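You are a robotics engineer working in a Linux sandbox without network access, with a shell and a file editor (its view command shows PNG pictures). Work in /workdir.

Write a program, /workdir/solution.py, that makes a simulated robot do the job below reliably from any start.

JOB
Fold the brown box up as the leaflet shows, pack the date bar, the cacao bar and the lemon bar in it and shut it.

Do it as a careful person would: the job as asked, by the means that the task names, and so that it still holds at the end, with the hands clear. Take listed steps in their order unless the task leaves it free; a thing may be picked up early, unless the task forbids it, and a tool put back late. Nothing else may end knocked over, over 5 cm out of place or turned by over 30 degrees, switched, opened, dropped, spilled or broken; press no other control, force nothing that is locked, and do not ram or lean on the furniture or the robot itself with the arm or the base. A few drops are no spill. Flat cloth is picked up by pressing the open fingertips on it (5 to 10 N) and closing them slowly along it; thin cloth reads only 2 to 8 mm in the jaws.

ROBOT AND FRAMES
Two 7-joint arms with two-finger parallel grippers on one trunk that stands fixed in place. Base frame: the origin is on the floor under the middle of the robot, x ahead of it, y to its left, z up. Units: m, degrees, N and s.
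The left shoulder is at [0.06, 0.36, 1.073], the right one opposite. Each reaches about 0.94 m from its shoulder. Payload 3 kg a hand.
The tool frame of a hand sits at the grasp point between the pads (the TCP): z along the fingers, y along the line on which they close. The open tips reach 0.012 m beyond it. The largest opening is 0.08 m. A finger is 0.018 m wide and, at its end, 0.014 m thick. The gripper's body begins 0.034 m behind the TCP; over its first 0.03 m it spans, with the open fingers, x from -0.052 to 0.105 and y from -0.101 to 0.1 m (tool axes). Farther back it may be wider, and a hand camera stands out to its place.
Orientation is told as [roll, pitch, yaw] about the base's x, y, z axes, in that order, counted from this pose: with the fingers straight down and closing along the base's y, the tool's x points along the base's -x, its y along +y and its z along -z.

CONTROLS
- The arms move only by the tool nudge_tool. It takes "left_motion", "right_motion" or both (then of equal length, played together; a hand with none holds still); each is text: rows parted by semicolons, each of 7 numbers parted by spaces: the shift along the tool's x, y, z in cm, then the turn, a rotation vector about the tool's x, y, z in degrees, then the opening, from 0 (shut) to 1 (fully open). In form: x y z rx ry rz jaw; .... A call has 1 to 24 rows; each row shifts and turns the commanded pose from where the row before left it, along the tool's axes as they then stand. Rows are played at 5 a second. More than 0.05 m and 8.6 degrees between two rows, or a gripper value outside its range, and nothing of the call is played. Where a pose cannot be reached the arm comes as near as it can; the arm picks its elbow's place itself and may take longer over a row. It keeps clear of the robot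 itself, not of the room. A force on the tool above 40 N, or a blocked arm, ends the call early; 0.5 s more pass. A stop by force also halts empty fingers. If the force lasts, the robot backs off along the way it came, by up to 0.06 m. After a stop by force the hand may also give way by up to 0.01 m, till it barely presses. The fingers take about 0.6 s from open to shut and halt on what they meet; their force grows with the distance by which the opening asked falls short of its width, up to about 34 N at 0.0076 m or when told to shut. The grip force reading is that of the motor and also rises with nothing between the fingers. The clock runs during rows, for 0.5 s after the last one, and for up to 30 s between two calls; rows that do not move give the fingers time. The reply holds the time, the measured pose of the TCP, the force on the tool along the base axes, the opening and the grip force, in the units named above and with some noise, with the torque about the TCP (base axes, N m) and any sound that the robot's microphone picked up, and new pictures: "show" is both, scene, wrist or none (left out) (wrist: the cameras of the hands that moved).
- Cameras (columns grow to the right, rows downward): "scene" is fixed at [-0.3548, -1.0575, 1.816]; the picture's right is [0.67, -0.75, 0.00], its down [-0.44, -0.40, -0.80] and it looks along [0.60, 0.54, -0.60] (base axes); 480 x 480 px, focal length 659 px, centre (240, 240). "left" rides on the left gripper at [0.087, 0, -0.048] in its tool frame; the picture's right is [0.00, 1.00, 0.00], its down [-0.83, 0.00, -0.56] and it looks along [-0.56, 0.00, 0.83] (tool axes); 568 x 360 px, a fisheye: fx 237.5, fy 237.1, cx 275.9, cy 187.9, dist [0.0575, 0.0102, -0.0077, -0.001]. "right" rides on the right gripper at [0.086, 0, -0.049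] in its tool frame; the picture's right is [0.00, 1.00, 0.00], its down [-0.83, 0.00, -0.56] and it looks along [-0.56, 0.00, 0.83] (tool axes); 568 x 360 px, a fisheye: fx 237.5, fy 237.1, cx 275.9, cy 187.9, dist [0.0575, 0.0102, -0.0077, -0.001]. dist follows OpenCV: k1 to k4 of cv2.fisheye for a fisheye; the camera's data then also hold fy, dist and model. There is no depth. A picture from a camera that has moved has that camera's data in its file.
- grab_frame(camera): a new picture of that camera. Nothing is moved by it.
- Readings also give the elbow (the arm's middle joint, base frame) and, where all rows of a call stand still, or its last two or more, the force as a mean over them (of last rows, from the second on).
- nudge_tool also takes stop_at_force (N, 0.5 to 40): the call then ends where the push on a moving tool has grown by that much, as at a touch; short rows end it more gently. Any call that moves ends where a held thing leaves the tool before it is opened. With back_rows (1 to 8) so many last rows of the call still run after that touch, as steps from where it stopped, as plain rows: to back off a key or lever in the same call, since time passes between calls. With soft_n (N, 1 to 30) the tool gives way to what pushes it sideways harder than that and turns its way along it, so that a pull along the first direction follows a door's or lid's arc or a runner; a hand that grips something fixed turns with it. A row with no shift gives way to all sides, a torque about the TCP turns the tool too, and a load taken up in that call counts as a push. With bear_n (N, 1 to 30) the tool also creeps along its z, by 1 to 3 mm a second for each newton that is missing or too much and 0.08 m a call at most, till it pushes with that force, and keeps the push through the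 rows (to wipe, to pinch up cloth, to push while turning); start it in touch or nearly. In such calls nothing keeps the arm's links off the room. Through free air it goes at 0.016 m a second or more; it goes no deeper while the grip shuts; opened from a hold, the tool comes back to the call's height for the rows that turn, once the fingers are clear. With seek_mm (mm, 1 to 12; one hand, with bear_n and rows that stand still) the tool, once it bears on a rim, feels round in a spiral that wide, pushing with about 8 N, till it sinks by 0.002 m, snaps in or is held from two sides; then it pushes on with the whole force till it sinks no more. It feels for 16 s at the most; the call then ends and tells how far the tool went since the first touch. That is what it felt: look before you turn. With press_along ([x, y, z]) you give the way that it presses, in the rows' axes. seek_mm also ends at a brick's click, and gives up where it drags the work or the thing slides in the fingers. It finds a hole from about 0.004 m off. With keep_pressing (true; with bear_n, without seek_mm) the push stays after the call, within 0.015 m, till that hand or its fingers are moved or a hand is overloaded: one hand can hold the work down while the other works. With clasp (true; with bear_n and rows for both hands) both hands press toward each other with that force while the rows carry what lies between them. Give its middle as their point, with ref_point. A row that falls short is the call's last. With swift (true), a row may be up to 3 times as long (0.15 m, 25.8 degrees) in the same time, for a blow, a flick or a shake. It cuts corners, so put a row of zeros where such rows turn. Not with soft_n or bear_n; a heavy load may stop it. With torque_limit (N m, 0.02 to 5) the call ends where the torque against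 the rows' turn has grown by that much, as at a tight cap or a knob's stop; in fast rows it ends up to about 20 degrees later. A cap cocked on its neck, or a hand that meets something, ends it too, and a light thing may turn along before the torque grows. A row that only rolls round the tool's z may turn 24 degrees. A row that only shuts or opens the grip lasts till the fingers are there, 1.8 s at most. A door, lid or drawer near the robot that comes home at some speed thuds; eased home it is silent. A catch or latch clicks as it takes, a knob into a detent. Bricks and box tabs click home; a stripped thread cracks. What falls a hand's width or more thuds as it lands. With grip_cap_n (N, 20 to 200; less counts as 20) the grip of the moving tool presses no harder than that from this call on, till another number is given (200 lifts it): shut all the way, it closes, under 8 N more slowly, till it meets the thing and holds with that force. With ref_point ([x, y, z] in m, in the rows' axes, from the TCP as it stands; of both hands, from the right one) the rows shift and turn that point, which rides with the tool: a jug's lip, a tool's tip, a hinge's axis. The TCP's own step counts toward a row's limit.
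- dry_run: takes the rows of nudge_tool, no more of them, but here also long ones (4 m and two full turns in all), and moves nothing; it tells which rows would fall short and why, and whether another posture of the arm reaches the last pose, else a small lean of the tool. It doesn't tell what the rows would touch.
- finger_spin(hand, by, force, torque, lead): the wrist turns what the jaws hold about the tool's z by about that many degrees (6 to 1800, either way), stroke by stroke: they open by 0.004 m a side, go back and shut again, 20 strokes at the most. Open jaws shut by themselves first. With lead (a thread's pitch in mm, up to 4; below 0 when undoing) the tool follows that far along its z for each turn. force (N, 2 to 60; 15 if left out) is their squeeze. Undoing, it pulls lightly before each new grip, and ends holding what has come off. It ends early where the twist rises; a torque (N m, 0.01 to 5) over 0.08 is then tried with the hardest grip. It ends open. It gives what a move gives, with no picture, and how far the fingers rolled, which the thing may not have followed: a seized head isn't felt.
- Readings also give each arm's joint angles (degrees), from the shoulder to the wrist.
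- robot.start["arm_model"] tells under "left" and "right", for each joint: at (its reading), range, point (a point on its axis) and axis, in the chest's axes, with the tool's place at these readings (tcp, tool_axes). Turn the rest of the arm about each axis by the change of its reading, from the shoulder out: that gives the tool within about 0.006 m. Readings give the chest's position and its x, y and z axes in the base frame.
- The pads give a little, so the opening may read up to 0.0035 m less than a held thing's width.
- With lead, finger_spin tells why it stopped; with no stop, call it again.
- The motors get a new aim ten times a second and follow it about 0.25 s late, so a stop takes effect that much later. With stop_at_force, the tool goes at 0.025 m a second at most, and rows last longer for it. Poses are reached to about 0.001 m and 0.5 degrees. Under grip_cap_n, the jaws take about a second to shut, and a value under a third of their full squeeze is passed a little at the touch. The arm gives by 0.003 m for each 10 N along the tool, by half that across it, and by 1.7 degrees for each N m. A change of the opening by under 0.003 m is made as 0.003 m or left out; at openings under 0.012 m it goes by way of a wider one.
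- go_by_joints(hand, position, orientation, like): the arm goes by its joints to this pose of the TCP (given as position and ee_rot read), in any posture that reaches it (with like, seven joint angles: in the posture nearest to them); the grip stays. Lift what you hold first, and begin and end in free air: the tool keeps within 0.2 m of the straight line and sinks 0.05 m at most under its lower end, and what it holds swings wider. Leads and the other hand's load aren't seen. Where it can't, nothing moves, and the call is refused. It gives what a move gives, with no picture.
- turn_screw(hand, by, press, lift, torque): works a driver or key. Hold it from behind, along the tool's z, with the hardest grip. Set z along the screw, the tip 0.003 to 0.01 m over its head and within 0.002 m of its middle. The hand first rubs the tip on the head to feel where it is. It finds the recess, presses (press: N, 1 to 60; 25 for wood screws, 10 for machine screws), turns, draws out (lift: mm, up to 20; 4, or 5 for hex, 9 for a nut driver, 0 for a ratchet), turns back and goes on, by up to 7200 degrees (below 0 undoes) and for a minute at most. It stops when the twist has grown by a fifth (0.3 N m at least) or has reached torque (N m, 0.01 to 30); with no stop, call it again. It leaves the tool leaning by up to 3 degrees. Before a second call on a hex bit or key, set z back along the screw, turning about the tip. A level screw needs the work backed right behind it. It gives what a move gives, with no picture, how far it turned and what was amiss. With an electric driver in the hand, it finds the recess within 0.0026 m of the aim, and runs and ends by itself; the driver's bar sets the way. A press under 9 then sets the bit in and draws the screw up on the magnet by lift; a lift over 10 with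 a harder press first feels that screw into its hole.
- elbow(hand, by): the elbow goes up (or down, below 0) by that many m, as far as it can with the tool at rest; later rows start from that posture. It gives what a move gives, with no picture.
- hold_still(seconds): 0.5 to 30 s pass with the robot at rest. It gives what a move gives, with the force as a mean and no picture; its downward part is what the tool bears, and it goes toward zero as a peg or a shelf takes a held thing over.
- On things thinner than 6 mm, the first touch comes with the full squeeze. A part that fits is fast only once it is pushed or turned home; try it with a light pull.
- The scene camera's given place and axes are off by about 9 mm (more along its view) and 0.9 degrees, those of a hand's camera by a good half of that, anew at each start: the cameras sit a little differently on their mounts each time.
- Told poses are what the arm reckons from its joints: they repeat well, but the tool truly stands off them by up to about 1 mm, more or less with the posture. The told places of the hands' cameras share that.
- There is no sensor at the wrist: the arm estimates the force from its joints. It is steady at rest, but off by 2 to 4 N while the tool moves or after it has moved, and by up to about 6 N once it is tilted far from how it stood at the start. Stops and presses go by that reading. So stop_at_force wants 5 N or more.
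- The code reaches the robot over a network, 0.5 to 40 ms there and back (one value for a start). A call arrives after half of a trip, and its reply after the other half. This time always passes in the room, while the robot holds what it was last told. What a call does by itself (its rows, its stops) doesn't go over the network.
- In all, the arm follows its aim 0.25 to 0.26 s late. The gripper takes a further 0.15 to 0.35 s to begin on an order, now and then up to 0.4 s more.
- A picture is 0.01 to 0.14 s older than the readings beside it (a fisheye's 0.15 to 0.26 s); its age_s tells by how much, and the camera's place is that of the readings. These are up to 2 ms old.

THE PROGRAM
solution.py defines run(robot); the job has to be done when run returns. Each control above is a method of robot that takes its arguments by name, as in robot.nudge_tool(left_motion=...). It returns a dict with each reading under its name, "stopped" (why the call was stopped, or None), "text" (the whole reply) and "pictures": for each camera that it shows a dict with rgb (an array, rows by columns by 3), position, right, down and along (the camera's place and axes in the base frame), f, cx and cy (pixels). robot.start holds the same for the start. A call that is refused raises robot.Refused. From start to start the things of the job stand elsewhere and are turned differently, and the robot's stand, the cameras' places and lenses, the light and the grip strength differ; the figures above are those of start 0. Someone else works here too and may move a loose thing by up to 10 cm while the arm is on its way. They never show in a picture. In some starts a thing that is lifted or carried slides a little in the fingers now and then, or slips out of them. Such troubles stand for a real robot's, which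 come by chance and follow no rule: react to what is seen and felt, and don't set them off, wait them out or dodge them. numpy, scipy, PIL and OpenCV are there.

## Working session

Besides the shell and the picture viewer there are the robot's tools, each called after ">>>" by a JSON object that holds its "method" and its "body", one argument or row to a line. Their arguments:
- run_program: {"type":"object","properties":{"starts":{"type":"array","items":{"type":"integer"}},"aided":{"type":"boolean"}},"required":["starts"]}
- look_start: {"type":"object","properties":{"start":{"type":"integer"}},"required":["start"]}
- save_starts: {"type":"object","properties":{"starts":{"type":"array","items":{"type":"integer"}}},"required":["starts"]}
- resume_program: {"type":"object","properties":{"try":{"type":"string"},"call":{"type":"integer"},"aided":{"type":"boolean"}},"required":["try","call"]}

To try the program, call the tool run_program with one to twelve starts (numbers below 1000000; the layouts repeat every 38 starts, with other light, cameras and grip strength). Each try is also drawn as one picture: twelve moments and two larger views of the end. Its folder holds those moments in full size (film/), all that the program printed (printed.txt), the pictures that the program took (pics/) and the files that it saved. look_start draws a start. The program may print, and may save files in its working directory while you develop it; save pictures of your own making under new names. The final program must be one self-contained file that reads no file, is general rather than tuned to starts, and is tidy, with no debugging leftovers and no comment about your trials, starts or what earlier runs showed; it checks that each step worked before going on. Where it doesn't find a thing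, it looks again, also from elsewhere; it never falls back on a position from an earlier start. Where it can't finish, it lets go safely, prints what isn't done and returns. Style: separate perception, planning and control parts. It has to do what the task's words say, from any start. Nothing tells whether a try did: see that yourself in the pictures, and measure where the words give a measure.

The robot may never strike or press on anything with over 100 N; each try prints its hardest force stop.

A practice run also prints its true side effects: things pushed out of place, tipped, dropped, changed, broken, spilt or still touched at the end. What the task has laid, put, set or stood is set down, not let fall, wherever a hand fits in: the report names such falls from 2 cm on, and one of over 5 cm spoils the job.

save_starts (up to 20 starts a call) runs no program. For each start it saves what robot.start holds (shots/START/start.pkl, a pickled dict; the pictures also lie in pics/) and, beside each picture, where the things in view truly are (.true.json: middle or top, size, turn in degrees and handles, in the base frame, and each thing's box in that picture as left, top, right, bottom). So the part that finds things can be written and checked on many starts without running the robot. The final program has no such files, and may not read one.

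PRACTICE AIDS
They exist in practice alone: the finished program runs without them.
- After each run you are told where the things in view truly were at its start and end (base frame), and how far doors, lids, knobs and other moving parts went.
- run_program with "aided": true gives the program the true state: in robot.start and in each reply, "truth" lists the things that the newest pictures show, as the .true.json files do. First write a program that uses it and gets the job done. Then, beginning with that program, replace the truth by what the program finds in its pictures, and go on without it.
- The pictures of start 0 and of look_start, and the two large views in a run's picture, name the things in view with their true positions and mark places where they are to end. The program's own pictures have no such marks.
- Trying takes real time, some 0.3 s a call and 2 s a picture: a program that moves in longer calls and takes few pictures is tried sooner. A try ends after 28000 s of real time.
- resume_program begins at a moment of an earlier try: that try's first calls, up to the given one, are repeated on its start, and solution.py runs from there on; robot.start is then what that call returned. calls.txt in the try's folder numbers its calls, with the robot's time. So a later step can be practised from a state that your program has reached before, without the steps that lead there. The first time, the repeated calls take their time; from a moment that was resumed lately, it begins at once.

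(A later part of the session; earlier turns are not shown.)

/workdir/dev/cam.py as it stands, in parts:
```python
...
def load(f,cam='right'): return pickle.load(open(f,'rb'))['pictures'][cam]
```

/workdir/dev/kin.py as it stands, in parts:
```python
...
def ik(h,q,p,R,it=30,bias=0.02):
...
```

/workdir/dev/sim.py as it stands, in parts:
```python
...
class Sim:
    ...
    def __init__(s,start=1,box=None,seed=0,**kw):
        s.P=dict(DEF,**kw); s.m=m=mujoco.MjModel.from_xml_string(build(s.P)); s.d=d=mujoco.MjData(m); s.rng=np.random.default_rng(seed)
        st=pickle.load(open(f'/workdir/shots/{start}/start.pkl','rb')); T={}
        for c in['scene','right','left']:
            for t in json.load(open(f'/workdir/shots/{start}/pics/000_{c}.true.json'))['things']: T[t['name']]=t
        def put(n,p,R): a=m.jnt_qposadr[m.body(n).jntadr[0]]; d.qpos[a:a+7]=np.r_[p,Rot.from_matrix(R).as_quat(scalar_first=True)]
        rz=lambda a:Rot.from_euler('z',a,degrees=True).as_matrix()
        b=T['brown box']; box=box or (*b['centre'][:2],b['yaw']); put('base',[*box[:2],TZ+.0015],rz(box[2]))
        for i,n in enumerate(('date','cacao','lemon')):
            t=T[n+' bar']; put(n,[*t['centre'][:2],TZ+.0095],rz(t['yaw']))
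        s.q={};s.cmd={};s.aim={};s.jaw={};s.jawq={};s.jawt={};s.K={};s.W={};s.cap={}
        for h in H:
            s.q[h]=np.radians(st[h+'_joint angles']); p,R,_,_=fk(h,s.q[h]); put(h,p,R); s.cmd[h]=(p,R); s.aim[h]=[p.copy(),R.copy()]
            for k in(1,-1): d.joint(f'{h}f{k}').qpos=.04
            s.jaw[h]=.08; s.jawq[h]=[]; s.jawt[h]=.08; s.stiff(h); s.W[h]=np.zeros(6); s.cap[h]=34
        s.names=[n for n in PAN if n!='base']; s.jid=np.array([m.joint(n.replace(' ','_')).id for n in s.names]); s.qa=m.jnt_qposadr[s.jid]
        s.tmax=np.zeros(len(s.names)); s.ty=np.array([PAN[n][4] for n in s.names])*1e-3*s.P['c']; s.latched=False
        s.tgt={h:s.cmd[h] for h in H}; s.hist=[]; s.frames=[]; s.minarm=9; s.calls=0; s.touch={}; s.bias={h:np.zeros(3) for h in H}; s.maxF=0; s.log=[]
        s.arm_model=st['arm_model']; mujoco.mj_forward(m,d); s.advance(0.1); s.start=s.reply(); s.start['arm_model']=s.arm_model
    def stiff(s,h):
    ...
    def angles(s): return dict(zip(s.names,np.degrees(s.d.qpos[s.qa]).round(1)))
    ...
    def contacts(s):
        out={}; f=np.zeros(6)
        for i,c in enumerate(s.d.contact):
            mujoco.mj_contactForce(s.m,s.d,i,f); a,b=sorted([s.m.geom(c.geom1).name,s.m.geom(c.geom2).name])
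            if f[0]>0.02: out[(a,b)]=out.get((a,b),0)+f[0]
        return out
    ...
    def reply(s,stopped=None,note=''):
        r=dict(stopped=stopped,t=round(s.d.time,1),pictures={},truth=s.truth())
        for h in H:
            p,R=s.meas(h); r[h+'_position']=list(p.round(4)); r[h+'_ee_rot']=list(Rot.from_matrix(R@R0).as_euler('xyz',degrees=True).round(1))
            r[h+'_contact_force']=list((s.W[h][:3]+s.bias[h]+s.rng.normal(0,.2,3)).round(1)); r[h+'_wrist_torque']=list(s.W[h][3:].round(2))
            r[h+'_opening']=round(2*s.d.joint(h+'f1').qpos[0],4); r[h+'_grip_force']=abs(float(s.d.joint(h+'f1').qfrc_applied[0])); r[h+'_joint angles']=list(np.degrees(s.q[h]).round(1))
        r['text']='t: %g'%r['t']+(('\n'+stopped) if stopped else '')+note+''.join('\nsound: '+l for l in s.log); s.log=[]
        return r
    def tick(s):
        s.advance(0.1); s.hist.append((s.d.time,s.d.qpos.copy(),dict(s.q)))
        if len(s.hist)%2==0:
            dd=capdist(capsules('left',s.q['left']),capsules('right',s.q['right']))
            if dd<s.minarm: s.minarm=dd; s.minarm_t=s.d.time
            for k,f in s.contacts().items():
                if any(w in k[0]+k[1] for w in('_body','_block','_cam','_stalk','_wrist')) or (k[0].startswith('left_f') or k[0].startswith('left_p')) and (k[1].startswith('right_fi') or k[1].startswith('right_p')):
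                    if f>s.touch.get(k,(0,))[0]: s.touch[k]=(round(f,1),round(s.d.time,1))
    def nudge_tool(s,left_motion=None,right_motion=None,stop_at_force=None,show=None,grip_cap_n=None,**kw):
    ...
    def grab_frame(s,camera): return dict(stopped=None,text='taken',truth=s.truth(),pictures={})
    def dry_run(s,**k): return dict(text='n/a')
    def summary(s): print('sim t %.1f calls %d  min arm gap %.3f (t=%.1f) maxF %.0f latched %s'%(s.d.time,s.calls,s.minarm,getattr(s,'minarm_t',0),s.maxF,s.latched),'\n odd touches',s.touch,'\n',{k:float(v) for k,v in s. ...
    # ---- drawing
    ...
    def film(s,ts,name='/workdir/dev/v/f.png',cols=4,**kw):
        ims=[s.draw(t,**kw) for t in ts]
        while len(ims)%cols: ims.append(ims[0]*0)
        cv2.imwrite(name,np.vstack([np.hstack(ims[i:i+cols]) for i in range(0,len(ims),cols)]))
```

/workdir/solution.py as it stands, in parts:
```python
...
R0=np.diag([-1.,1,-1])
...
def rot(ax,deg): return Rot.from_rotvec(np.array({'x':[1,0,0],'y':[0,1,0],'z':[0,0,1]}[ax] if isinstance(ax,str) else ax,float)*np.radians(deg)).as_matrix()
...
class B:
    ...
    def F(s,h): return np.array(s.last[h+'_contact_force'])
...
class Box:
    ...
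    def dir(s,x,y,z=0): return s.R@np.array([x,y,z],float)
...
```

View /workdir/dev/v/a.png

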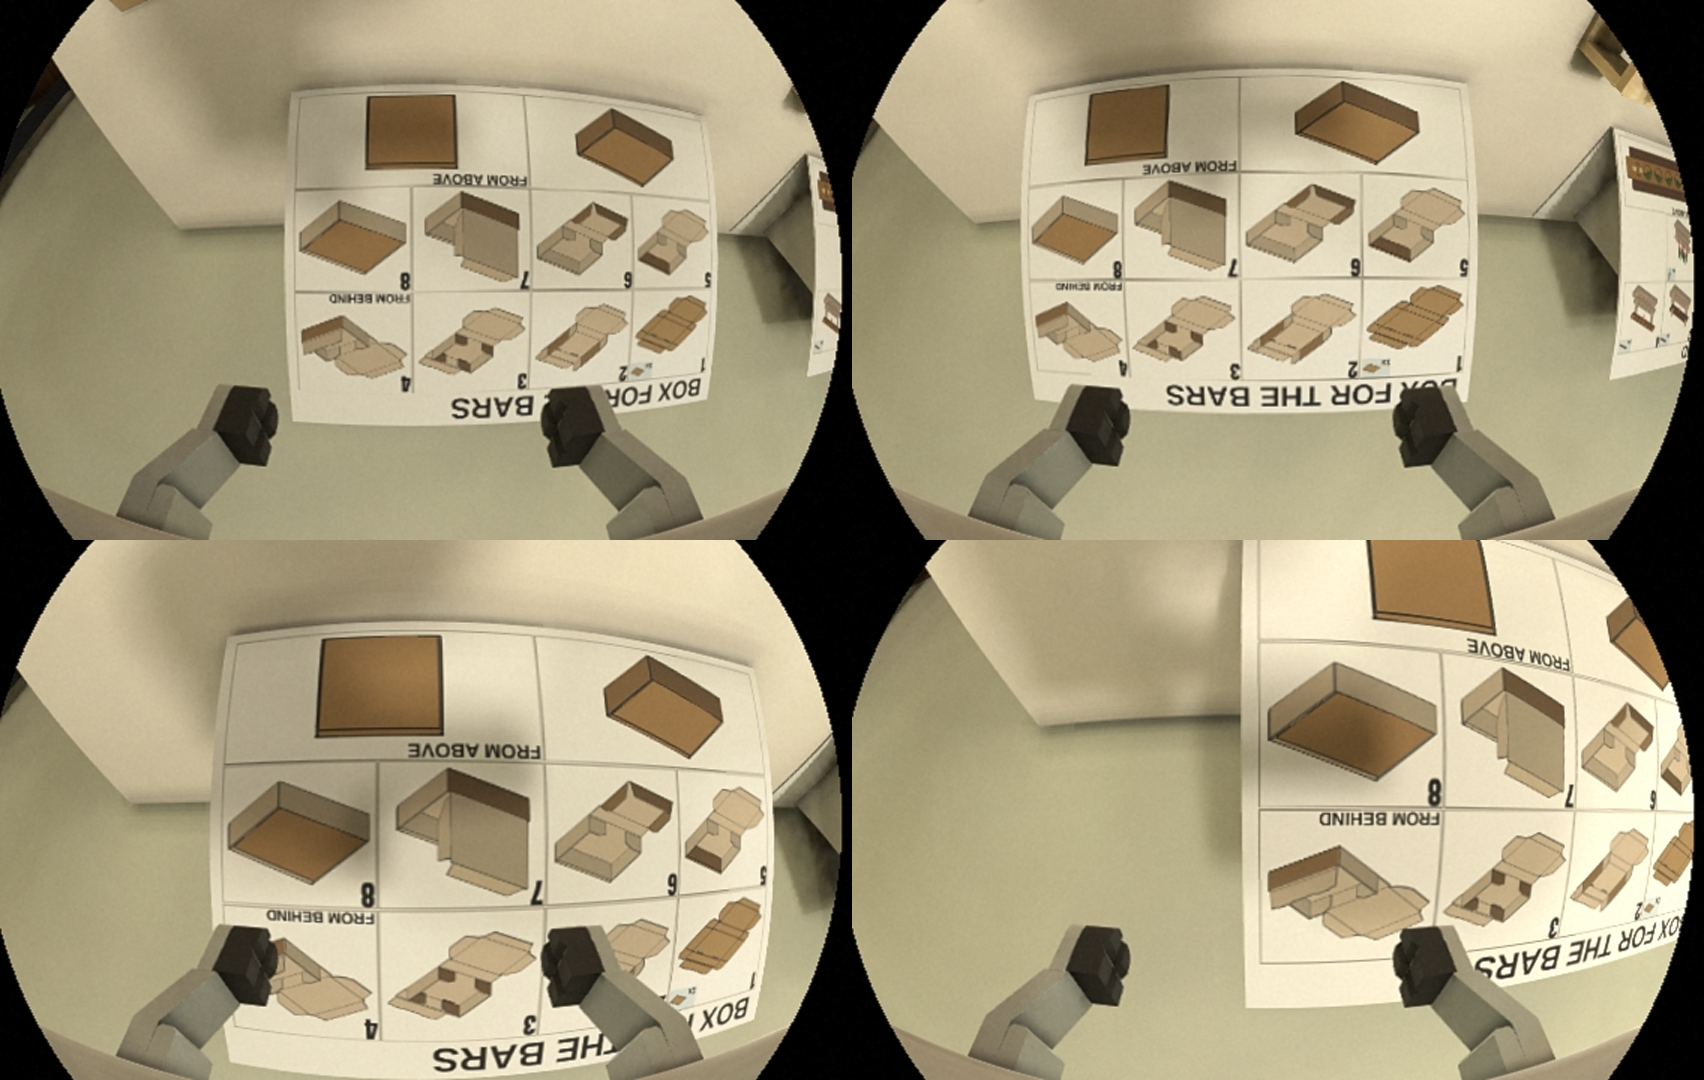

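```bash
cd /workdir; python3 - <<'E'
import json,numpy as np
T={}
for c in['scene','right','left']:
    for t in json.load(open(f'shots/5/pics/000_{c}.true.json'))['things']: T[t['name']]=t
for n,t in T.items():
    if not n.startswith('brown box '): print({k:v for k,v in t.items() if k not in('box',)})
for s in range(38):
    T={}
    for c in['scene','right','left']:
        for t in json.load(open(f'shots/{s}/pics/000_{c}.true.json'))['things']: T[t['name']]=t
    f=lambda n:'(%.2f %5.2f %3d)'%(*T[n]['centre'][:2],T[n]['yaw']) if n in T else '-'
    print(s,f('brown box'),'|',*[f(n+' bar') for n in('date','cacao','lemon')],'|',*[n[:14]+f(n) for n in T if 'leaf' in n or 'sheet' in n])
E
```

```text
{'name': 'brown box', 'centre': [0.661, -0.07, 0.741], 'size': [0.163, 0.143, 0.003], 'yaw': -159.0, 'tilt': 0, 'foot_top_z': [0.74, 0.743]}
{'name': 'date bar', 'centre': [0.581, 0.14, 0.749], 'size': [0.034, 0.095, 0.019], 'yaw': 176.0, 'tilt': 0, 'foot_top_z': [0.74, 0.759]}
{'name': 'cacao bar', 'centre': [0.737, 0.201, 0.749], 'size': [0.034, 0.095, 0.019], 'yaw': -140.0, 'tilt': 0, 'foot_top_z': [0.74, 0.759]}
{'name': 'lemon bar', 'centre': [0.613, 0.265, 0.749], 'size': [0.034, 0.095, 0.019], 'yaw': -60.0, 'tilt': 0, 'foot_top_z': [0.74, 0.759]}
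{'name': 'pothos cutting', 'centre': [0.831, 0.385, 0.824], 'size': [0.037, 0.032, 0.132], 'yaw': 10.0, 'tilt': 0, 'foot_top_z': [0.758, 0.89]}
{'name': 'glass tube', 'centre': [0.777, 0.475, 0.813], 'size': [0.027, 0.027, 0.135], 'yaw': -90.0, 'tilt': 0, 'foot_top_z': [0.746, 0.881]}
{'name': 'cutting holder', 'centre': [0.75, 0.385, 0.777], 'size': [0.052, 0.232, 0.074], 'yaw': -90.0, 'tilt': 0, 'foot_top_z': [0.74, 0.814]}
0 (0.69 -0.20 168) | (0.58  0.21 -11) (0.70  0.08  39) (0.73  0.19  77) |
1 (0.64 -0.16 176) | (0.61  0.15 143) (0.69  0.13 174) (0.81  0.14 -93) |
2 (0.68 -0.20 -170) | (0.60  0.11  53) (0.70  0.09   9) (0.82  0.11  55) |
3 (0.74 -0.27 151) | (0.60  0.13 150) (0.81  0.03   3) (0.61  0.01 179) |
4 (0.69 -0.17 157) | (0.61  0.10 111) (0.74  0.03 -111) (0.85  0.04 -31) |
5 (0.66 -0.07 -159) | (0.58  0.14 176) (0.74  0.20 -140) (0.61  0.27 -60) |
6 (0.69 -0.12 -172) | (0.59  0.23  34) (0.82  0.14 149) (0.70  0.10 104) |
7 (0.68 -0.20 -163) | (0.58  0.06  29) (0.73  0.07 -79) (0.85  0.16  53) |
8 (0.71 -0.13 -162) | (0.66  0.16 -159) (0.79  0.05 -103) (0.91  0.13 139) |
9 (0.67 -0.17 -178) | (0.62  0.12 123) (0.86  0.13  46) (0.73  0.11 115) |
10 (0.70 -0.18 179) | (0.65  0.11 160) (0.82  0.05  40) (0.75  0.19 -13) |
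11 (0.74 -0.16  19) | (0.85  0.14 -32) (0.63  0.21 -114) (0.85  0.26 -100) |
12 (0.71 -0.25 165) | (0.61  0.07 -126) (0.82  0.12   7) (0.79  0.00  67) |
13 (0.72 -0.23 167) | (0.60 -0.04  76) (0.87  0.09 -105) (0.72  0.00 -170) |
14 (0.65 -0.19 -167) | (0.59  0.08 -149) (0.71  0.19 173) (0.78  0.08   0) |
15 (0.72 -0.18 -179) | (0.68  0.10 -169) (0.72  0.20  85) (0.86  0.14  23) |
16 (0.64 -0.28 172) | (0.62  0.00  21) (0.69  0.11 -66) (0.83  0.05  36) |
17 (0.69 -0.20 170) | (0.57  0.04 -173) (0.77  0.13 132) (0.66  0.14 -167) |
18 (0.71 -0.23 -179) | (0.57  0.03 -10) (0.68  0.02 -45) (0.83  0.01 -70) |
19 (0.64 -0.17 -177) | (0.81  0.14 -36) (0.64  0.21  73) (0.63  0.10 -161) |
20 (0.66 -0.12 -161) | (0.63  0.23 -144) (0.69  0.13 -97) (0.79  0.24 118) |
21 (0.72 -0.18 -175) | (0.59  0.07 -173) (0.73  0.10  82) (0.82  0.19 -164) |
22 (0.69 -0.18 173) | (0.60  0.16  90) (0.78  0.10 -157) (0.59  0.04 -15) |
23 (0.67 -0.13 -168) | (0.61  0.12 180) (0.77  0.18  92) (0.78  0.04  97) |
24 (0.67 -0.20 158) | (0.59  0.18  23) (0.79  0.19 171) (0.69  0.11 -22) |
25 (0.69 -0.22 -176) | (0.71  0.14 -177) (0.78  0.01 103) (0.86  0.12  29) |
26 (0.70 -0.23 -176) | (0.60  0.13 147) (0.75  0.15 119) (0.68  0.02 116) |
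27 (0.70 -0.28  18) | (0.61  0.20 -64) (0.80  0.08  20) (0.68  0.11 110) |
28 (0.68 -0.14 172) | (0.67  0.17  80) (0.76  0.07  70) (0.77  0.19   7) |
29 (0.67 -0.23 -177) | (0.64  0.20 -116) (0.74  0.06 152) (0.59  0.10  50) |
30 (0.71 -0.08 -180) | (0.72  0.19  54) (0.86  0.03   5) (0.81  0.11 180) |
31 (0.68 -0.19 162) | (0.62  0.03 -17) (0.81  0.09  78) (0.81 -0.01 -41) |
32 (0.70 -0.26 -19) | (0.61  0.13  32) (0.86  0.11 104) (0.72  0.11  -8) |
33 (0.70 -0.22 175) | (0.89  0.08 -59) (0.68  0.07 -83) (0.70 -0.02 -68) |
34 (0.72 -0.24 -175) | (0.61 -0.03  72) (0.78  0.12 -82) (0.76 -0.04  83) |
35 (0.69 -0.29 160) | (0.61 -0.01 148) (0.76  0.02 116) (0.87  0.05 -175) |
36 (0.67 -0.15 -169) | (0.76  0.11  89) (0.60  0.17 158) (0.71  0.24  98) |
37 (0.69 -0.14 -147) | (0.61  0.07 -129) (0.71  0.15 -22) (0.87  0.19 -70) |
```

```bash
cd /workdir; python3 - <<'E'
import sys; sys.path.insert(0,'dev')
from kin import *; from lib1 import *
import pickle
d=pickle.load(open('shots/1/start.pkl','rb'))
for h in H:
    for P in ([.6,-.2,.78],[.47,-.2,.78],[.7,-.15,.78],[.65,.15,.78]):
        q=np.radians(d[h+'_joint angles']); q,e,er=ik(h,q,np.array(P),R0,200); q2,_,_=ik(h,q,np.array(P),rot('z',10)@R0,50)
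        k=np.degrees(q2-q)[6]/10; print(h,P,np.degrees(q).round(),round(e,4),'yaw range',sorted([round((-209-np.degrees(q[6]))/np.sign(k)),round((119-np.degrees(q[6]))/np.sign(k))]))
print(d['arm_model']['right'].keys(), d['arm_model']['right']['range'], d['arm_model']['left']['range'])
E
cat runs/011_start1/solution.py | sed -n '/^def run/,$p'; cat runs/011_start1/calls.txt | head -8
```

```text
left [0.6, -0.2, 0.78] [ 39.  67.  12.  56. -13.  58.  51.] 0.0 yaw range [-260, 68]
left [0.47, -0.2, 0.78] [ 42.  50.  14.  90. -16.  42.  63.] 0.0 yaw range [-272, 56]
left [0.7, -0.15, 0.78] [39. 80.  0. 31. -0. 68. 39.] 0.0133 yaw range [-248, 80]
left [0.65, 0.15, 0.78] [ 13.  39.   6. 109.  -7.  33.  24.] 0.0 yaw range [-233, 95]
right [0.6, -0.2, 0.78] [ 14.  32.   2. 123.  -2.  25.  18.] 0.0 yaw range [-101, 227]
right [0.47, -0.2, 0.78] [ 18.  20.   3. 147.  -4.  13.  24.] 0.0 yaw range [-95, 233]
right [0.7, -0.15, 0.78] [16. 45.  3. 96. -3. 38. 20.] 0.0 yaw range [-99, 229]
right [0.65, 0.15, 0.78] [37. 67.  7. 55. -8. 58. 44.] 0.0 yaw range [-75, 253]
dict_keys(['at', 'range', 'point', 'axis', 'slides', 'tcp', 'tool_axes']) [[-164.0, 164.0], [-99.0, 99.0], [-164.0, 164.0], [6.0, 174.0], [-164.0, 164.0], [-33.0, 179.0], [-209.0, 119.0]] [[-164.0, 164.0], [-99.0, 99.0], [-164.0, 164.0], [6.0, 174.0], [-164.0, 164.0], [-33.0, 179.0], [-209.0, 119.0]]
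def run(robot):
    b=B(robot); o,Rb=boxframe(robot.start['truth'])
    W=lambda x,y,z:o+Rb@np.array([x,y,z])/1000
    RL=Rb@frame([0,0,-1],[0,-1,0])
    RR=Rb@rot('y',42)@frame([0,0,-1],[1,0,0])
    tip=np.array([-0.009,0,0.012])
    P=lambda x,z:(W(x,55,z)-RR@tip,RR,0)
    b.play(0.04,8,left=[(W(-10,-65,150),RL,0),(W(-10,-65,25),RL,0)],right=[P(175,150),P(175,15)])
    b.go('left',W(-10,-65,8),step=0.004); b.rep('down')
    b.go('left',W(20,-65,8),step=0.004); b.rep('dragged')
    T=b.angles(('right',)); o0=o; 
    hold=W(20,-65,2)
    b.go('left',hold,step=0.004)
    o,Rb=boxframe(list(b.angles(('right',)).values()))
    def side():
        for t in b.snap('right').get('truth',[]):
            if t['name']=='brown box right side': return t['now']
        return b.angles(('scene','left')).get('brown box right side',{}).get('now')
    def C(a):
        t=np.radians(a); e=np.array([np.cos(t),np.sin(t)]); n=np.array([np.sin(t),-np.cos(t)]); h=np.array([81.5,1.5])
        if a<48: q=h+43.5*e+1.5*n+12*np.array([-np.sin(np.radians(42)),-np.cos(np.radians(42))])
        else: q=h+31.5*e+1.5*n
        return P(*q)
    b.go('right',*P(140,-9)); b.go('right',*C(-2)); b.rep('low')
    def sweep(a0,a1): return [C(a) for a in np.linspace(a0,a1,int(abs(a1-a0)/7)+2)]
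    a0=-2
    for amax in (5,10,20,30):
        b.play(0.008,8,right=sweep(a0,amax)+[C(amax)]*3); b.rep('amax %g'%amax); print('held',side()); a0=amax
    for amax in (30,60,90,120,145):
        b.play(0.008,8,right=sweep(a0,amax)+[C(amax)]*3); b.rep('amax %g'%amax); s=side(); print('held',s)
        a0=max(0,amax-75)
        b.play(0.015,8,right=sweep(amax,a0)[::2]+[C(a0)]); b.rep('back'); print('free',side())
    robot.hold_still(seconds=4); print('later',side())
    b.angles()
1 6.0 s nudge_tool
2 7.5 s nudge_tool
3 9.6 s nudge_tool
4 9.7 s grab_frame
5 10.6 s nudge_tool
6 10.6 s grab_frame
7 11.5 s nudge_tool
8 12.2 s nudge_tool
```

```bash
mkdir -p /workdir/dev/src; cd /workdir/dev/src
cat > a_base.py <<'E'
"""Fold a roll-end mailer box, pack three bars in it and shut it."""
import cv2
import numpy as np
from scipy.optimize import least_squares
from scipy.spatial.transform import Rotation

# Lengths are in mm and angles in degrees throughout; heights count from the table top.
# Box frame: origin under the middle of the base, +y toward the lid, +x toward the right side.
HANDS = ("left", "right")
TABLE_Z = 740.0
DOWN = np.diag([-1.0, 1.0, -1.0])
CARD = 3.0
SIDE_X, SIDE_L = 81.5, 43.5
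EAR_Y = 68.3
WALL_Y, WALL_L, TOP_L, INNER_L = 71.5, 43.5, 6.5, 40.5
BACK_L, LID_L = 43.1, 132.8
WING_X, WING_L = 77.0, 36.0
FLAP_Y, FLAP_L = 247.4, 35.6
BAR_NAMES = ("date", "cacao", "lemon")


class Trouble(Exception):
    """A step that cannot be carried out."""


def unit(angle):
    return np.array([np.cos(np.radians(angle)), np.sin(np.radians(angle))])


def wrap(angle, centre=0.0, period=360.0):
    return (angle - centre + period / 2) % period - period / 2 + centre


def turn(vector):
    return Rotation.from_rotvec(vector, degrees=True).as_matrix()


def other(hand):
    return "left" if hand == "right" else "right"


class Place:
    """A pose on the table."""

    def __init__(self, x, y, yaw):
        self.xy = np.array([x, y], float)
        self.yaw = float(yaw)
        self.axes = turn([0, 0, yaw])

    def world(self, points):
        points = np.asarray(points, float)
        n = points.shape[-1]
        return points @ self.axes[:n, :n].T + np.append(self.xy, 0)[:n]

    def local(self, points):
        points = np.asarray(points, float)
        n = points.shape[-1]
        return (points - np.append(self.xy, 0)[:n]) @ self.axes[:n, :n]

    def __repr__(self):
        return "(%.1f, %.1f, %.1f deg)" % (*self.xy, self.yaw)


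ROOM = Place(0, 0, 0)


E
cat > b_aid.py <<'E'
class Eyes:
    def __init__(self, robot):
        self.robot = robot; self.edge = 527.0; self.T = {}
        self.take(robot.start.get('truth', []))
    def take(self, T):
        for t in T: self.T[t['name']] = t
    def look(self, *cams):
        seen = {}
        for c in cams:
            T = self.robot.grab_frame(camera=c)['truth']; self.take(T)
            seen.update({t['name'][10:]: t['now'] for t in T if 'now' in t})
        b = self.T['brown box']
        print('    SEE', b['centre'], b['yaw'], b['tilt'], {k: float(v) for k, v in seen.items() if abs(v) > 1})
    @property
    def box(self):
        b = self.T['brown box']; return Place(b['centre'][0]*1000, b['centre'][1]*1000, b['yaw'])
    def bar(self, n):
        b = self.T[n + ' bar']; return Place(b['centre'][0]*1000, b['centre'][1]*1000, b['yaw'])


E
cat > c_plan.py <<'E'
# ------------------------------------------------------------------ planning
# A waypoint is [x, y, z of the TCP, yaw, lean about x, lean about y, opening].
YAW_MIDDLE = {"left": -85.0, "right": 65.0}
TIP = (0, 0, 12)
INNER_CORNER = (-8.5, 0, 11.5)
OUTER_CORNER = (7.5, 0, 12)
PRESS = 9.0


def attitude(way):
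    return turn([way[4], way[5], 0]) @ turn([0, 0, way[3]]) @ DOWN


def waypoint(hand, place, at, facing, lean=0.0, toward=None, jaw=0.0, part=TIP):
    """Put `part` of the tool at `at`, the camera side facing one way and the wrist leaning another."""
    yaw = wrap(place.yaw + facing - 180, YAW_MIDDLE[hand])
    tilt = lean * unit(place.yaw + (facing if toward is None else toward) + 90)
    way = np.array([0, 0, 0, yaw, *tilt, jaw], float)
    way[:3] = place.world(at) - attitude(way) @ part
    return way


def raised(way, by):
    return way + [0, 0, by, 0, 0, 0, 0]


def with_jaw(way, jaw):
    return np.append(way[:6], jaw)


def hold_down(hand, box, at, facing, lean):
    """Shut fingers bearing on flat card."""
    return waypoint(hand, box, (*at, CARD - PRESS), facing, lean, part=OUTER_CORNER if lean else TIP)


def fold_path(hand, box, hinge, outward, length, slide=(0, 0), end_lean=8.0):
    """Get under an overhanging panel, carry it round and crease it flat on its parent."""
    def way(uz, lean, along=0.0):
        at = np.add(hinge, np.multiply(slide, along)) + uz[0] * unit(outward)
        return waypoint(hand, box, (*at, uz[1]), outward, lean, part=INNER_CORNER)

    def face(angle, radius, push=0.0):
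        return radius * unit(angle) + (CARD / 2 - push) * unit(angle - 90) + [0, CARD / 2]

    ramp = 30.0
    below = 12 * unit(270 - ramp)
    enter = [way((length + 9, 15), ramp), way((length + 9, -15), ramp), way((length - 5, -15), ramp)]
    lift = [way(face(a, length) + below, ramp) for a in range(0, 61, 12)]
    over = []
    for a in range(75, 181, 15):
        share = (a - 60) / 120
        radius = np.interp(a, [120, 180], [length - 12, length + 2])
        push = np.interp(a, [60, 165, 180], [1, 2, 4])
        over.append(way(face(a, radius, push), ramp + (end_lean - ramp) * share, min(1, 1.5 * share)))
    leave = [way(face(a, length - 8), end_lean + 4, 1) for a in (150, 120, 90)] + [way((12, length + 15), end_lean + 4, 1)]
    return enter, lift, over, leave


def ear_path(hand, box, side, end, facing):
    """Sweep an ear round with the inner finger, then pinch it toward its side wall."""
    jaw, height = 70.0, 12.0

    def way(x, y, opening=jaw, z=height):
        return waypoint(hand, box, (side * (SIDE_X + x), end * (EAR_Y + y), z), facing, jaw=opening)

    def inner_finger(angle, radius=33.0):
        x, y = radius * unit(90 + angle)
        return way(x + 7 + jaw / 2, y)

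    start = inner_finger(-55, 45)
    sweep = [inner_finger(a) for a in range(-20, 126, 18)]
    pinch = [way(-1.5 - 11 + 14.5 / 2 + (w - 14.5) * 0.3, -32, w) for w in (50, 32, 22, 14.5)]
    leave = [way(-8, -32, 40), way(-8, -32, 40, 62)]
    return start, sweep, pinch, leave


E
cat > d_ctrl.py <<'E'
# ------------------------------------------------------------------- control
class Arms:
    """Plays waypoints and keeps track of the commanded poses."""

    def __init__(self, robot):
        self.robot = robot
        self.reply = robot.start
        self.aim = {hand: self.measured(hand) for hand in HANDS}

    def measured(self, hand):
        axes = Rotation.from_euler("xyz", self.reply[hand + "_ee_rot"], degrees=True).as_matrix()
        swing = np.cross([0, 0, 1], axes[:, 2])
        swing *= np.degrees(np.arccos(min(1.0, axes[2, 2]))) / max(np.linalg.norm(swing), 1e-9)
        twist = turn(-swing) @ axes
        yaw = wrap(np.degrees(np.arctan2(twist[1, 0], twist[0, 0])), YAW_MIDDLE[hand])
        position = np.array(self.reply[hand + "_position"]) * 1000 - [0, 0, TABLE_Z]
        return np.array([*position, yaw, *swing[:2], min(80.0, self.opening(hand))])

    def opening(self, hand):
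        return self.reply[hand + "_opening"] * 1000

    def force(self, hand):
        return np.array(self.reply[hand + "_contact_force"])

    def play(self, paths, step=40.0, spin=8.0, **options):
        """Move each hand through its waypoints, all starting together."""
        rows = {hand: self.subdivide(self.aim[hand], path, step, spin) for hand, path in paths.items()}
        count = max(len(r) for r in rows.values())
        for first in range(0, count, 24):
            motions = {}
            for hand, ways in rows.items():
                chunk = [ways[min(i, len(ways) - 1)] for i in range(first, min(first + 24, count))]
                motions[hand + "_motion"] = ";".join(map(self.row, [self.aim[hand]] + chunk, chunk))
                self.aim[hand] = chunk[-1]
            self.reply = self.robot.nudge_tool(**motions, **options)
            debug_reply(self)
            if "commanded pose is now" in self.reply["text"]:
                for hand in rows:
                    self.aim[hand] = with_jaw(self.measured(hand), self.aim[hand][6])
            if self.reply["stopped"]:
                return False
        return True

    @staticmethod
    def subdivide(start, path, step, spin):
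        ways = []
        for goal in path:
            change = goal - start
            angle = np.hypot(change[3], np.hypot(*change[4:6])) * 1.05
            n = int(np.ceil(max(np.linalg.norm(change[:3]) / step, angle / spin, 1e-3)))
            ways += [with_jaw(start + change * (i + 1) / n, goal[6]) for i in range(n)]
            start = goal
        return ways

    @staticmethod
    def row(start, goal):
        axes = attitude(start)
        spin = Rotation.from_matrix(axes.T @ attitude(goal)).as_rotvec(degrees=True)
        return " ".join("%.4f" % v for v in (*(axes.T @ (goal - start)[:3] / 10), *spin, goal[6] / 80))


E
cat > e_job.py <<'E'
# ----------------------------------------------------------------------- job
CLEAR = 90.0


class Job:
    def __init__(self, robot):
        self.arms = Arms(robot)
        self.eyes = Eyes(robot)
        self.lane = -200.0

    def travel(self, goals, height=CLEAR):
        """Go up, across and down to each hand's goal."""
        arms = self.arms
        paths = {}
        for hand, goal in goals.items():
            start = arms.aim[hand]
            paths[hand] = [raised(start, height - start[2])] if start[2] < height - 5 else []
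            paths[hand].append(raised(goal, max(0, height - goal[2])))
        arms.play(paths)
        if any(goal[2] < height for goal in goals.values()):
            arms.play({hand: [goal] for hand, goal in goals.items()}, 25)

    def aside(self, hand):
        side = 1 if hand == "left" else -1
        return waypoint(hand, ROOM, (520, self.lane + side * 300, 200), 90 * side, jaw=self.arms.aim[hand][6])

    def drag(self, goal_xy):
        arms, box = self.arms, self.eyes.box
        spot = box.world((0, 30))
        way = waypoint("right", ROOM, (*spot, CARD - 6), 180, jaw=80)
        self.travel({"right": raised(way, 20), "left": self.aside("left")})
        arms.play({"right": [way]}, 5)
        end = way + np.r_[goal_xy - box.xy, np.zeros(5)]
        arms.play({"right": [end]}, 8); report(self, "dragged")
        arms.play({"right": [raised(end, 15), raised(end, 170)]})
        self.eyes.look("right")

    def fold(self, worker, path, hold):
        arms, holder = self.arms, other(worker)
        enter, lift, over, leave = path
        self.travel({worker: raised(enter[0], 10), holder: raised(hold, PRESS + 12)})
        arms.play({worker: enter, holder: [hold]}, 7); report(self, "entered")
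        arms.play({worker: lift}, 10); report(self, "lifted")
        arms.play({worker: over}, 12); report(self, "over", worker)
        arms.play({worker: leave}, 25)

    def carry(self, hand, at, facing, route):
        """Take the box by a standing wall and slide it along the route."""
        arms, box = self.arms, self.eyes.box
        grip = waypoint(hand, box, (*at, 18), facing, jaw=56)
        total = route[-1].yaw - box.yaw
        grip[3] = wrap(grip[3] + total / 2, YAW_MIDDLE[hand], 180) - total / 2
        self.travel({hand: grip, other(hand): self.aside(other(hand))})
        arms.play({hand: [with_jaw(grip, 0)] * 3}); report(self, "gripped")
        path, last = [], box
        for goal in route:
            n = int(max(abs(goal.yaw - last.yaw) / 7.5, np.linalg.norm(goal.xy - last.xy) / 20)) + 1
            for share in np.arange(1, n + 1) / n:
                place = Place(*(last.xy + (goal.xy - last.xy) * share), last.yaw + (goal.yaw - last.yaw) * share)
                path.append(np.r_[place.world(at), grip[2] + 1, grip[3] + place.yaw - box.yaw, 0, 0, 0])
            last = goal
        arms.play({hand: path}); report(self, "carried")
        free = with_jaw(raised(path[-1], -1), 50)
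        arms.play({hand: [free] * 3 + [raised(free, 150)]})
        self.eyes.look(hand)

    def s0_drag(self):
        box, edge = self.eyes.box, self.eyes.edge
        self.near = 1 if box.axes[0, 0] < 0 else -1
        offset = box.axes[:2, :2] @ [self.near * 119, self.near * 48]
        self.drag(np.array([edge - 30 - offset[0], max(box.xy[1], self.lane)]))

    def s1_side(self):
        box, n = self.eyes.box, self.near
        outward = 90 - 90 * n
        path = fold_path("right", box, (n * SIDE_X, n * 48), outward, SIDE_L, end_lean=12)
        self.fold("right", path, hold_down("left", box, (-n * 35, -n * 55), outward - 100, 20))

    def s2_turn(self):
        box, edge = self.eyes.box, self.eyes.edge
        yaw = wrap(270, box.yaw)
        self.near = 1 if box.axes[0, 0] < 0 else -1
        self.carry("right", (self.near * SIDE_X, 20), 90, [Place(edge + 10, self.lane, box.yaw + (yaw - box.yaw) / 2), Place(edge + 10, self.lane, yaw)])

    def s3_side(self):
        box, n = self.eyes.box, -self.near
        worker = "right" if n > 0 else "left"
        path = fold_path(worker, box, (n * SIDE_X, -46), 90 - 90 * n, SIDE_L, (0, 50))
        self.fold(worker, path, hold_down(other(worker), box, (-n * 40, 35), 90 + 90 * n, 6))

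    def ears(self, side):
        arms, box = self.arms, self.eyes.box
        worker = "right" if side > 0 else "left"
        holder = other(worker)
        hold = hold_down(holder, box, (-side * 50, 10), 90 + 90 * side, 6)
        for end in (-1, 1):
            start, sweep, pinch, leave = ear_path(worker, box, side, end, -90)
            if end < 0:
                self.travel({worker: start, holder: raised(hold, PRESS + 12)})
                arms.play({holder: [hold]}, 7)
            else:
                self.travel({worker: start}, 74)
            arms.play({worker: sweep}, 14); report(self, "swept")
            arms.play({worker: pinch + pinch[-1:]}, 8); report(self, "pinched", worker)
            arms.play({worker: leave}, 15)

    def s4_ears(self):
        self.ears(-1)

    def s5_ears(self):
        self.ears(1)
        self.eyes.look("right", "left")


E
cat > z_dev.py <<'E'
FIRST, LAST = 0, 99
def debug_reply(arms):
    for ln in arms.reply['text'].split('\n'):
        if not ln.startswith(('stops so far','t:','left_','right_','chest','left joints','right joints')): print('  >',ln[:300])
def report(job, tag, cam=None):
    a = job.arms; out = '%-9s t %.1f' % (tag, a.reply['t'])
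    for h in HANDS:
        e = a.measured(h) - a.aim[h]; f = a.force(h)
        out += ' | %s e(%.1f %.1f %.1f) F(%.1f %.1f %.1f) w%.1f g%.0f' % (h[0], *e[:3], *f, a.opening(h), a.reply[h + '_grip_force'])
    print(out)
    if type(a.robot).__name__ == 'Sim': a.robot.note(tag)
    if cam: job.eyes.look(cam)
def run(robot):
    job = Job(robot)
    local = type(robot).__name__ == 'Sim'
    if local and robot.saved: job.arms.aim, vars_ = robot.saved; job.__dict__.update(vars_)
    for k, name in sorted((int(n[1:].split('_')[0]), n) for n in dir(job) if n[0] == 's' and n[1].isdigit()):
        if FIRST <= k <= LAST:
            print('==', name)
            if local: robot.stage(k, name, (job.arms.aim, {a: b for a, b in job.__dict__.items() if a not in ('arms', 'eyes')}))
            getattr(job, name)()
    if local: robot.stage(LAST + 1, 'end', (job.arms.aim, {a: b for a, b in job.__dict__.items() if a not in ('arms', 'eyes')}))
E
cd /workdir; python3 - <<'E'
s=open('dev/sim.py').read()
s=s.replace("        s.arm_model=st['arm_model'];","        s.saved=None; s.sid=start; s.gap=(9,); s.agap=(9,); s.hg={h:[g for g in range(m.ngeom) if m.geom(g).name.startswith(h+'_') and any(w in m.geom(g).name for w in('finger','body','block','cam','stalk','wrist'))] for h in H}\n        s.arm_model=st['arm_model'];")
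s=s.replace("            if dd<s.minarm:","""            s.agap=min(s.agap,(round(dd*1000),round(s.d.time,1)))
            for a in s.hg['left']:
                for b in s.hg['right']:
                    g=mujoco.mj_geomDistance(s.m,s.d,a,b,0.06,None)
                    if g<0.06 and g!=0: s.gap=min(s.gap,(round(g*1000),round(s.d.time,1),s.m.geom(a).name,s.m.geom(b).name)) if s.gap!=(9,) else (round(g*1000),round(s.d.time,1),s.m.geom(a).name,s.m.geom(b).name)
            if dd<s.minarm:""")
s=s.replace("s.agap=(9,)","s.agap=(999,)")
s=s.replace("    def summary(s):","""    def note(s,tag):
        if s.P.get('v'): print('        ',{k[0]+'|'+k[1]:round(float(v),1) for k,v in s.contacts().items() if v>.3 and 'table' not in k})
    def stage(s,k,name,state):
        if s.hist: print('   -- hand gap',s.gap,'arm gap',s.agap,'touch',s.touch,'maxF %.0f'%s.maxF)
        s.gap=(9,); s.agap=(999,); s.touch={}; s.maxF=0; h=s.hist; s.hist=[]; s.saved=state; s.start=s.reply()
        import dill_lite; dill_lite.save(s,f'/tmp/snap_{s.sid}_{k}.pkl'); s.hist=h
    def summary(s):""")
open('dev/sim.py','w').write(s)
open('dev/dill_lite.py','w').write('''import pickle
def save(o,f): pickle.dump(o,open(f,'wb'))
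''')
open('dev/loc.py','w').write('''import sys,time,os; sys.path.insert(0,'/workdir/dev'); from sim import *
import types
def source(first=0,last=99,eyes='b_aid'):
    s=''.join(open('/workdir/dev/src/%s.py'%f).read() for f in('a_base',eyes,'c_plan','d_ctrl','e_job','z_dev'))
    return s.replace('FIRST, LAST = 0, 99','FIRST, LAST = %d, %d'%(first,last))
if __name__=='__main__':
    if sys.argv[1]=='build': open('/workdir/solution.py','w').write(source(int(sys.argv[2]),int(sys.argv[3]),*sys.argv[4:])); sys.exit()
    start,first,last=map(int,sys.argv[1:4]); kw=eval('dict(%s)'%(sys.argv[4] if len(sys.argv)>4 else ''))
    sol=types.ModuleType('sol'); sys.modules['sol']=sol; exec(compile(source(first,last),'sol','exec'),sol.__dict__)
    t=time.time()
    if first: s=pickle.load(open(f'/tmp/snap_{start}_{first}.pkl','rb')); s.P.update(kw)
    else: s=Sim(start,**{'edge':.527,**kw})
    try: sol.run(s)
    finally:
        print('sim t %.0f real %.0f'%(s.d.time,time.time()-t),{k:float(v) for k,v in s.angles().items()}); pickle.dump((s.P,s.hist),open('/tmp/last.pkl','wb'))
''')
open('dev/film.py','w').write('''import sys; sys.path.insert(0,'/workdir/dev'); from sim import *
P,hist=pickle.load(open('/tmp/last.pkl','rb')); s=Sim(1,**P); s.hist=hist
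kw=eval('dict(%s)'%(sys.argv[4] if len(sys.argv)>4 else ''))
s.film(np.linspace(float(sys.argv[1]),float(sys.argv[2]),int(sys.argv[3])),**kw)
''')
E
python3 dev/loc.py 1 0 5 2>&1 | sed 's/np.float64//g' | cut -c1-260
```

```text
== s0_drag
dragged   t 6.5 | l e(0.0 0.0 -0.1) F(0.3 1.3 0.6) w80.3 g19 | r e(3.9 0.3 6.3) F(4.1 0.8 8.0) w80.0 g0
    SEE [(0.6264), (-0.1631), (0.7415)] 175.8 0.0 {}
== s1_side
   -- hand gap (9,) arm gap (157, 7.3) touch {} maxF 9
  > right hand out of reach: row 7 short by 0.001 m 0.4 deg q [ 62.  45. -31. 151.   0. -33.  47.]
entered   t 13.5 | l e(1.1 -0.6 9.2) F(-1.8 2.5 14.8) w-2.1 g20 | r e(0.1 -0.1 -0.0) F(-0.9 0.1 -0.4) w-2.2 g20
lifted    t 15.2 | l e(2.5 -1.2 9.3) F(1.9 0.8 13.7) w-2.3 g20 | r e(-2.7 -1.4 -0.9) F(-5.0 -1.4 -1.0) w-2.3 g20
  > stopped in row 9 (right hand): force 45 N; the commanded pose is now the measured one
over      t 17.6 | l e(4.1 -0.2 9.3) F(4.1 1.4 13.1) w-2.4 g19 | r e(0.0 0.0 0.0) F(-5.1 -0.5 4.4) w-2.3 g20
    SEE [(0.6436), (-0.1648), (0.7415)] 178.8 0.0 {'right side': 130.2}
== s2_turn
   -- hand gap (14, 17.1, 'left_body', 'right_body') arm gap (82, 17.1) touch {} maxF 46
gripped   t 24.4 | l e(0.0 0.0 -0.1) F(0.7 -1.3 0.7) w-2.2 g20 | r e(2.3 -0.0 -1.4) F(0.2 -0.1 1.9) w3.0 g32
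carried   t 27.7 | l e(0.0 0.0 -0.1) F(0.8 -1.0 0.4) w-2.2 g20 | r e(1.9 0.0 -1.7) F(-0.8 -0.6 0.2) w3.0 g32
    SEE [(0.5392), (-0.1919), (0.7415)] -90.7 0.0 {'right side': 70.3}
== s3_side
   -- hand gap (45, 19.5, 'left_body', 'right_body') arm gap (101, 19.3) touch {} maxF 12
entered   t 35.9 | l e(-0.0 0.1 -0.2) F(-1.0 1.4 0.7) w-2.2 g20 | r e(3.1 0.1 9.3) F(-3.2 -0.4 19.5) w-2.1 g20
lifted    t 37.6 | l e(-0.5 2.5 -0.9) F(-1.4 5.1 -0.6) w-2.3 g20 | r e(3.3 -0.2 9.3) F(-3.1 -1.0 19.4) w-2.1 g20
  > stopped in row 13 (left hand): force 42 N; the commanded pose is now the measured one
over      t 40.8 | l e(0.0 0.0 0.0) F(-1.1 6.3 5.1) w-2.2 g20 | r e(6.5 -4.1 9.3) F(1.8 -6.7 17.9) w-2.4 g20
    SEE [(0.544), (-0.2006), (0.7415)] -91.2 0.0 {'right side': 70.3, 'left side': 130.6, 'left front ear': -1.1, 'left back ear': -1.1}
== s4_ears
   -- hand gap (8, 40.3, 'left_block', 'right_block') arm gap (18, 40.3) touch {} maxF 45
swept     t 49.9 | l e(-2.9 -2.2 -0.4) F(-6.5 0.5 3.5) w68.4 g4 | r e(9.2 -1.5 9.4) F(5.3 -3.6 16.3) w-2.5 g19
pinched   t 51.8 | l e(-0.1 3.0 -2.7) F(-1.3 10.3 0.3) w16.6 g18 | r e(8.4 -2.3 9.4) F(4.5 -5.2 16.6) w-2.4 g19
    SEE [(0.5729), (-0.2369), (0.7415)] -88.3 0.0 {'right side': 70.3, 'left side': 89.6, 'left front ear': 13.5}
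  > stopped in row 3 (left hand): force 40 N; the commanded pose is now the measured one
swept     t 58.4 | l e(1.5 0.1 1.4) F(3.7 0.7 2.0) w70.5 g19 | r e(7.3 0.8 9.4) F(2.3 0.2 16.7) w-2.6 g19
pinched   t 60.3 | l e(7.9 8.6 0.9) F(12.8 14.3 1.3) w15.4 g18 | r e(0.9 -4.0 9.3) F(-9.0 -8.8 19.6) w-2.5 g19
    SEE [(0.5687), (-0.2463), (0.7415)] -86.7 0.0 {'right side': 70.3, 'left side': 72.9, 'left front ear': 13.4}
== s5_ears
   -- hand gap (0, 51.1, 'left_body', 'right_wrist') arm gap (3, 52.1) touch {('left_body', 'right_wrist'): ((28.1), 60.9), ('left_body', 'right_block'): ((30.8), 60.9)} maxF 42
  > stopped in row 6 (right hand): force 43 N; the commanded pose is now the measured one
  > stopped in row 3 (right hand): force 46 N; the commanded pose is now the measured one
swept     t 71.5 | l e(3.0 -0.2 9.3) F(1.7 3.0 13.3) w-2.3 g20 | r e(0.1 0.1 0.0) F(-1.0 0.7 -0.7) w71.3 g18
pinched   t 73.4 | l e(2.9 0.8 9.3) F(0.3 6.2 13.6) w-2.3 g20 | r e(0.2 -5.0 0.4) F(-0.7 -9.7 0.9) w14.5 g19
    SEE [(0.5673), (-0.2526), (0.7415)] -88.1 0.0 {'right side': 90.1, 'left side': 70.5, 'left front ear': 13.5}
swept     t 79.6 | l e(1.3 -1.2 9.2) F(-0.5 1.8 13.4) w-2.2 g20 | r e(0.6 -0.9 0.7) F(0.6 -0.9 0.1) w68.1 g21
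pinched   t 81.5 | l e(-1.8 1.1 9.2) F(-10.0 11.1 16.1) w-2.4 g20 | r e(7.7 -8.3 2.1) F(12.7 -13.5 0.5) w16.0 g21
    SEE [(0.5513), (-0.2109), (0.7415)] -85.5 0.0 {'right side': 82.0, 'left side': 70.5, 'left front ear': 13.5}
  > stopped in row 5 (right hand): force 43 N; the commanded pose is now the measured one
    SEE [(0.5478), (-0.1806), (0.7415)] -85.1 0.0 {'right side': 70.3, 'left side': 70.5, 'left front ear': 13.5}
   -- hand gap (0, 61.9, 'left_body', 'right_wrist') arm gap (-16, 78.5) touch {('left_body', 'right_wrist'): ((24.3), 62.7), ('left_body', 'right_block'): ((41.3), 62.9), ('left_wrist', 'right_body'): ((74.2), 82.1), ('left_block', 'right_body'): ((73.0), 82.
sim t 83 real 27 {'right side': 70.3, 'left side': 70.5, 'right front ear': -0.0, 'left front ear': 13.5, 'right back ear': 0.3, 'left back ear': -0.0, 'front wall': -0.1, 'wall top': -0.0, 'inner wall': -0.0, 'back wall': 0.0, 'lid': -0.0, 'right lid wing': -
```

```bash
cd /workdir; python3 dev/loc.py build 0 3; python3 - <<'E'
s=open('/workdir/solution.py').read()
s=s.replace('''        arms.play({worker: over}, 12); report(self, "over", worker)
''','''        arms.play({worker: over[:3]}, 12); report(self, "over", worker)
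        for w in over[3:]:
            ok = arms.play({worker: [w]}, 5); report(self, "over", worker)
            if not ok or np.linalg.norm(arms.force(worker)) > 16: break
''')
open('/workdir/solution.py','w').write(s)
E
```

```text
(no output)
```

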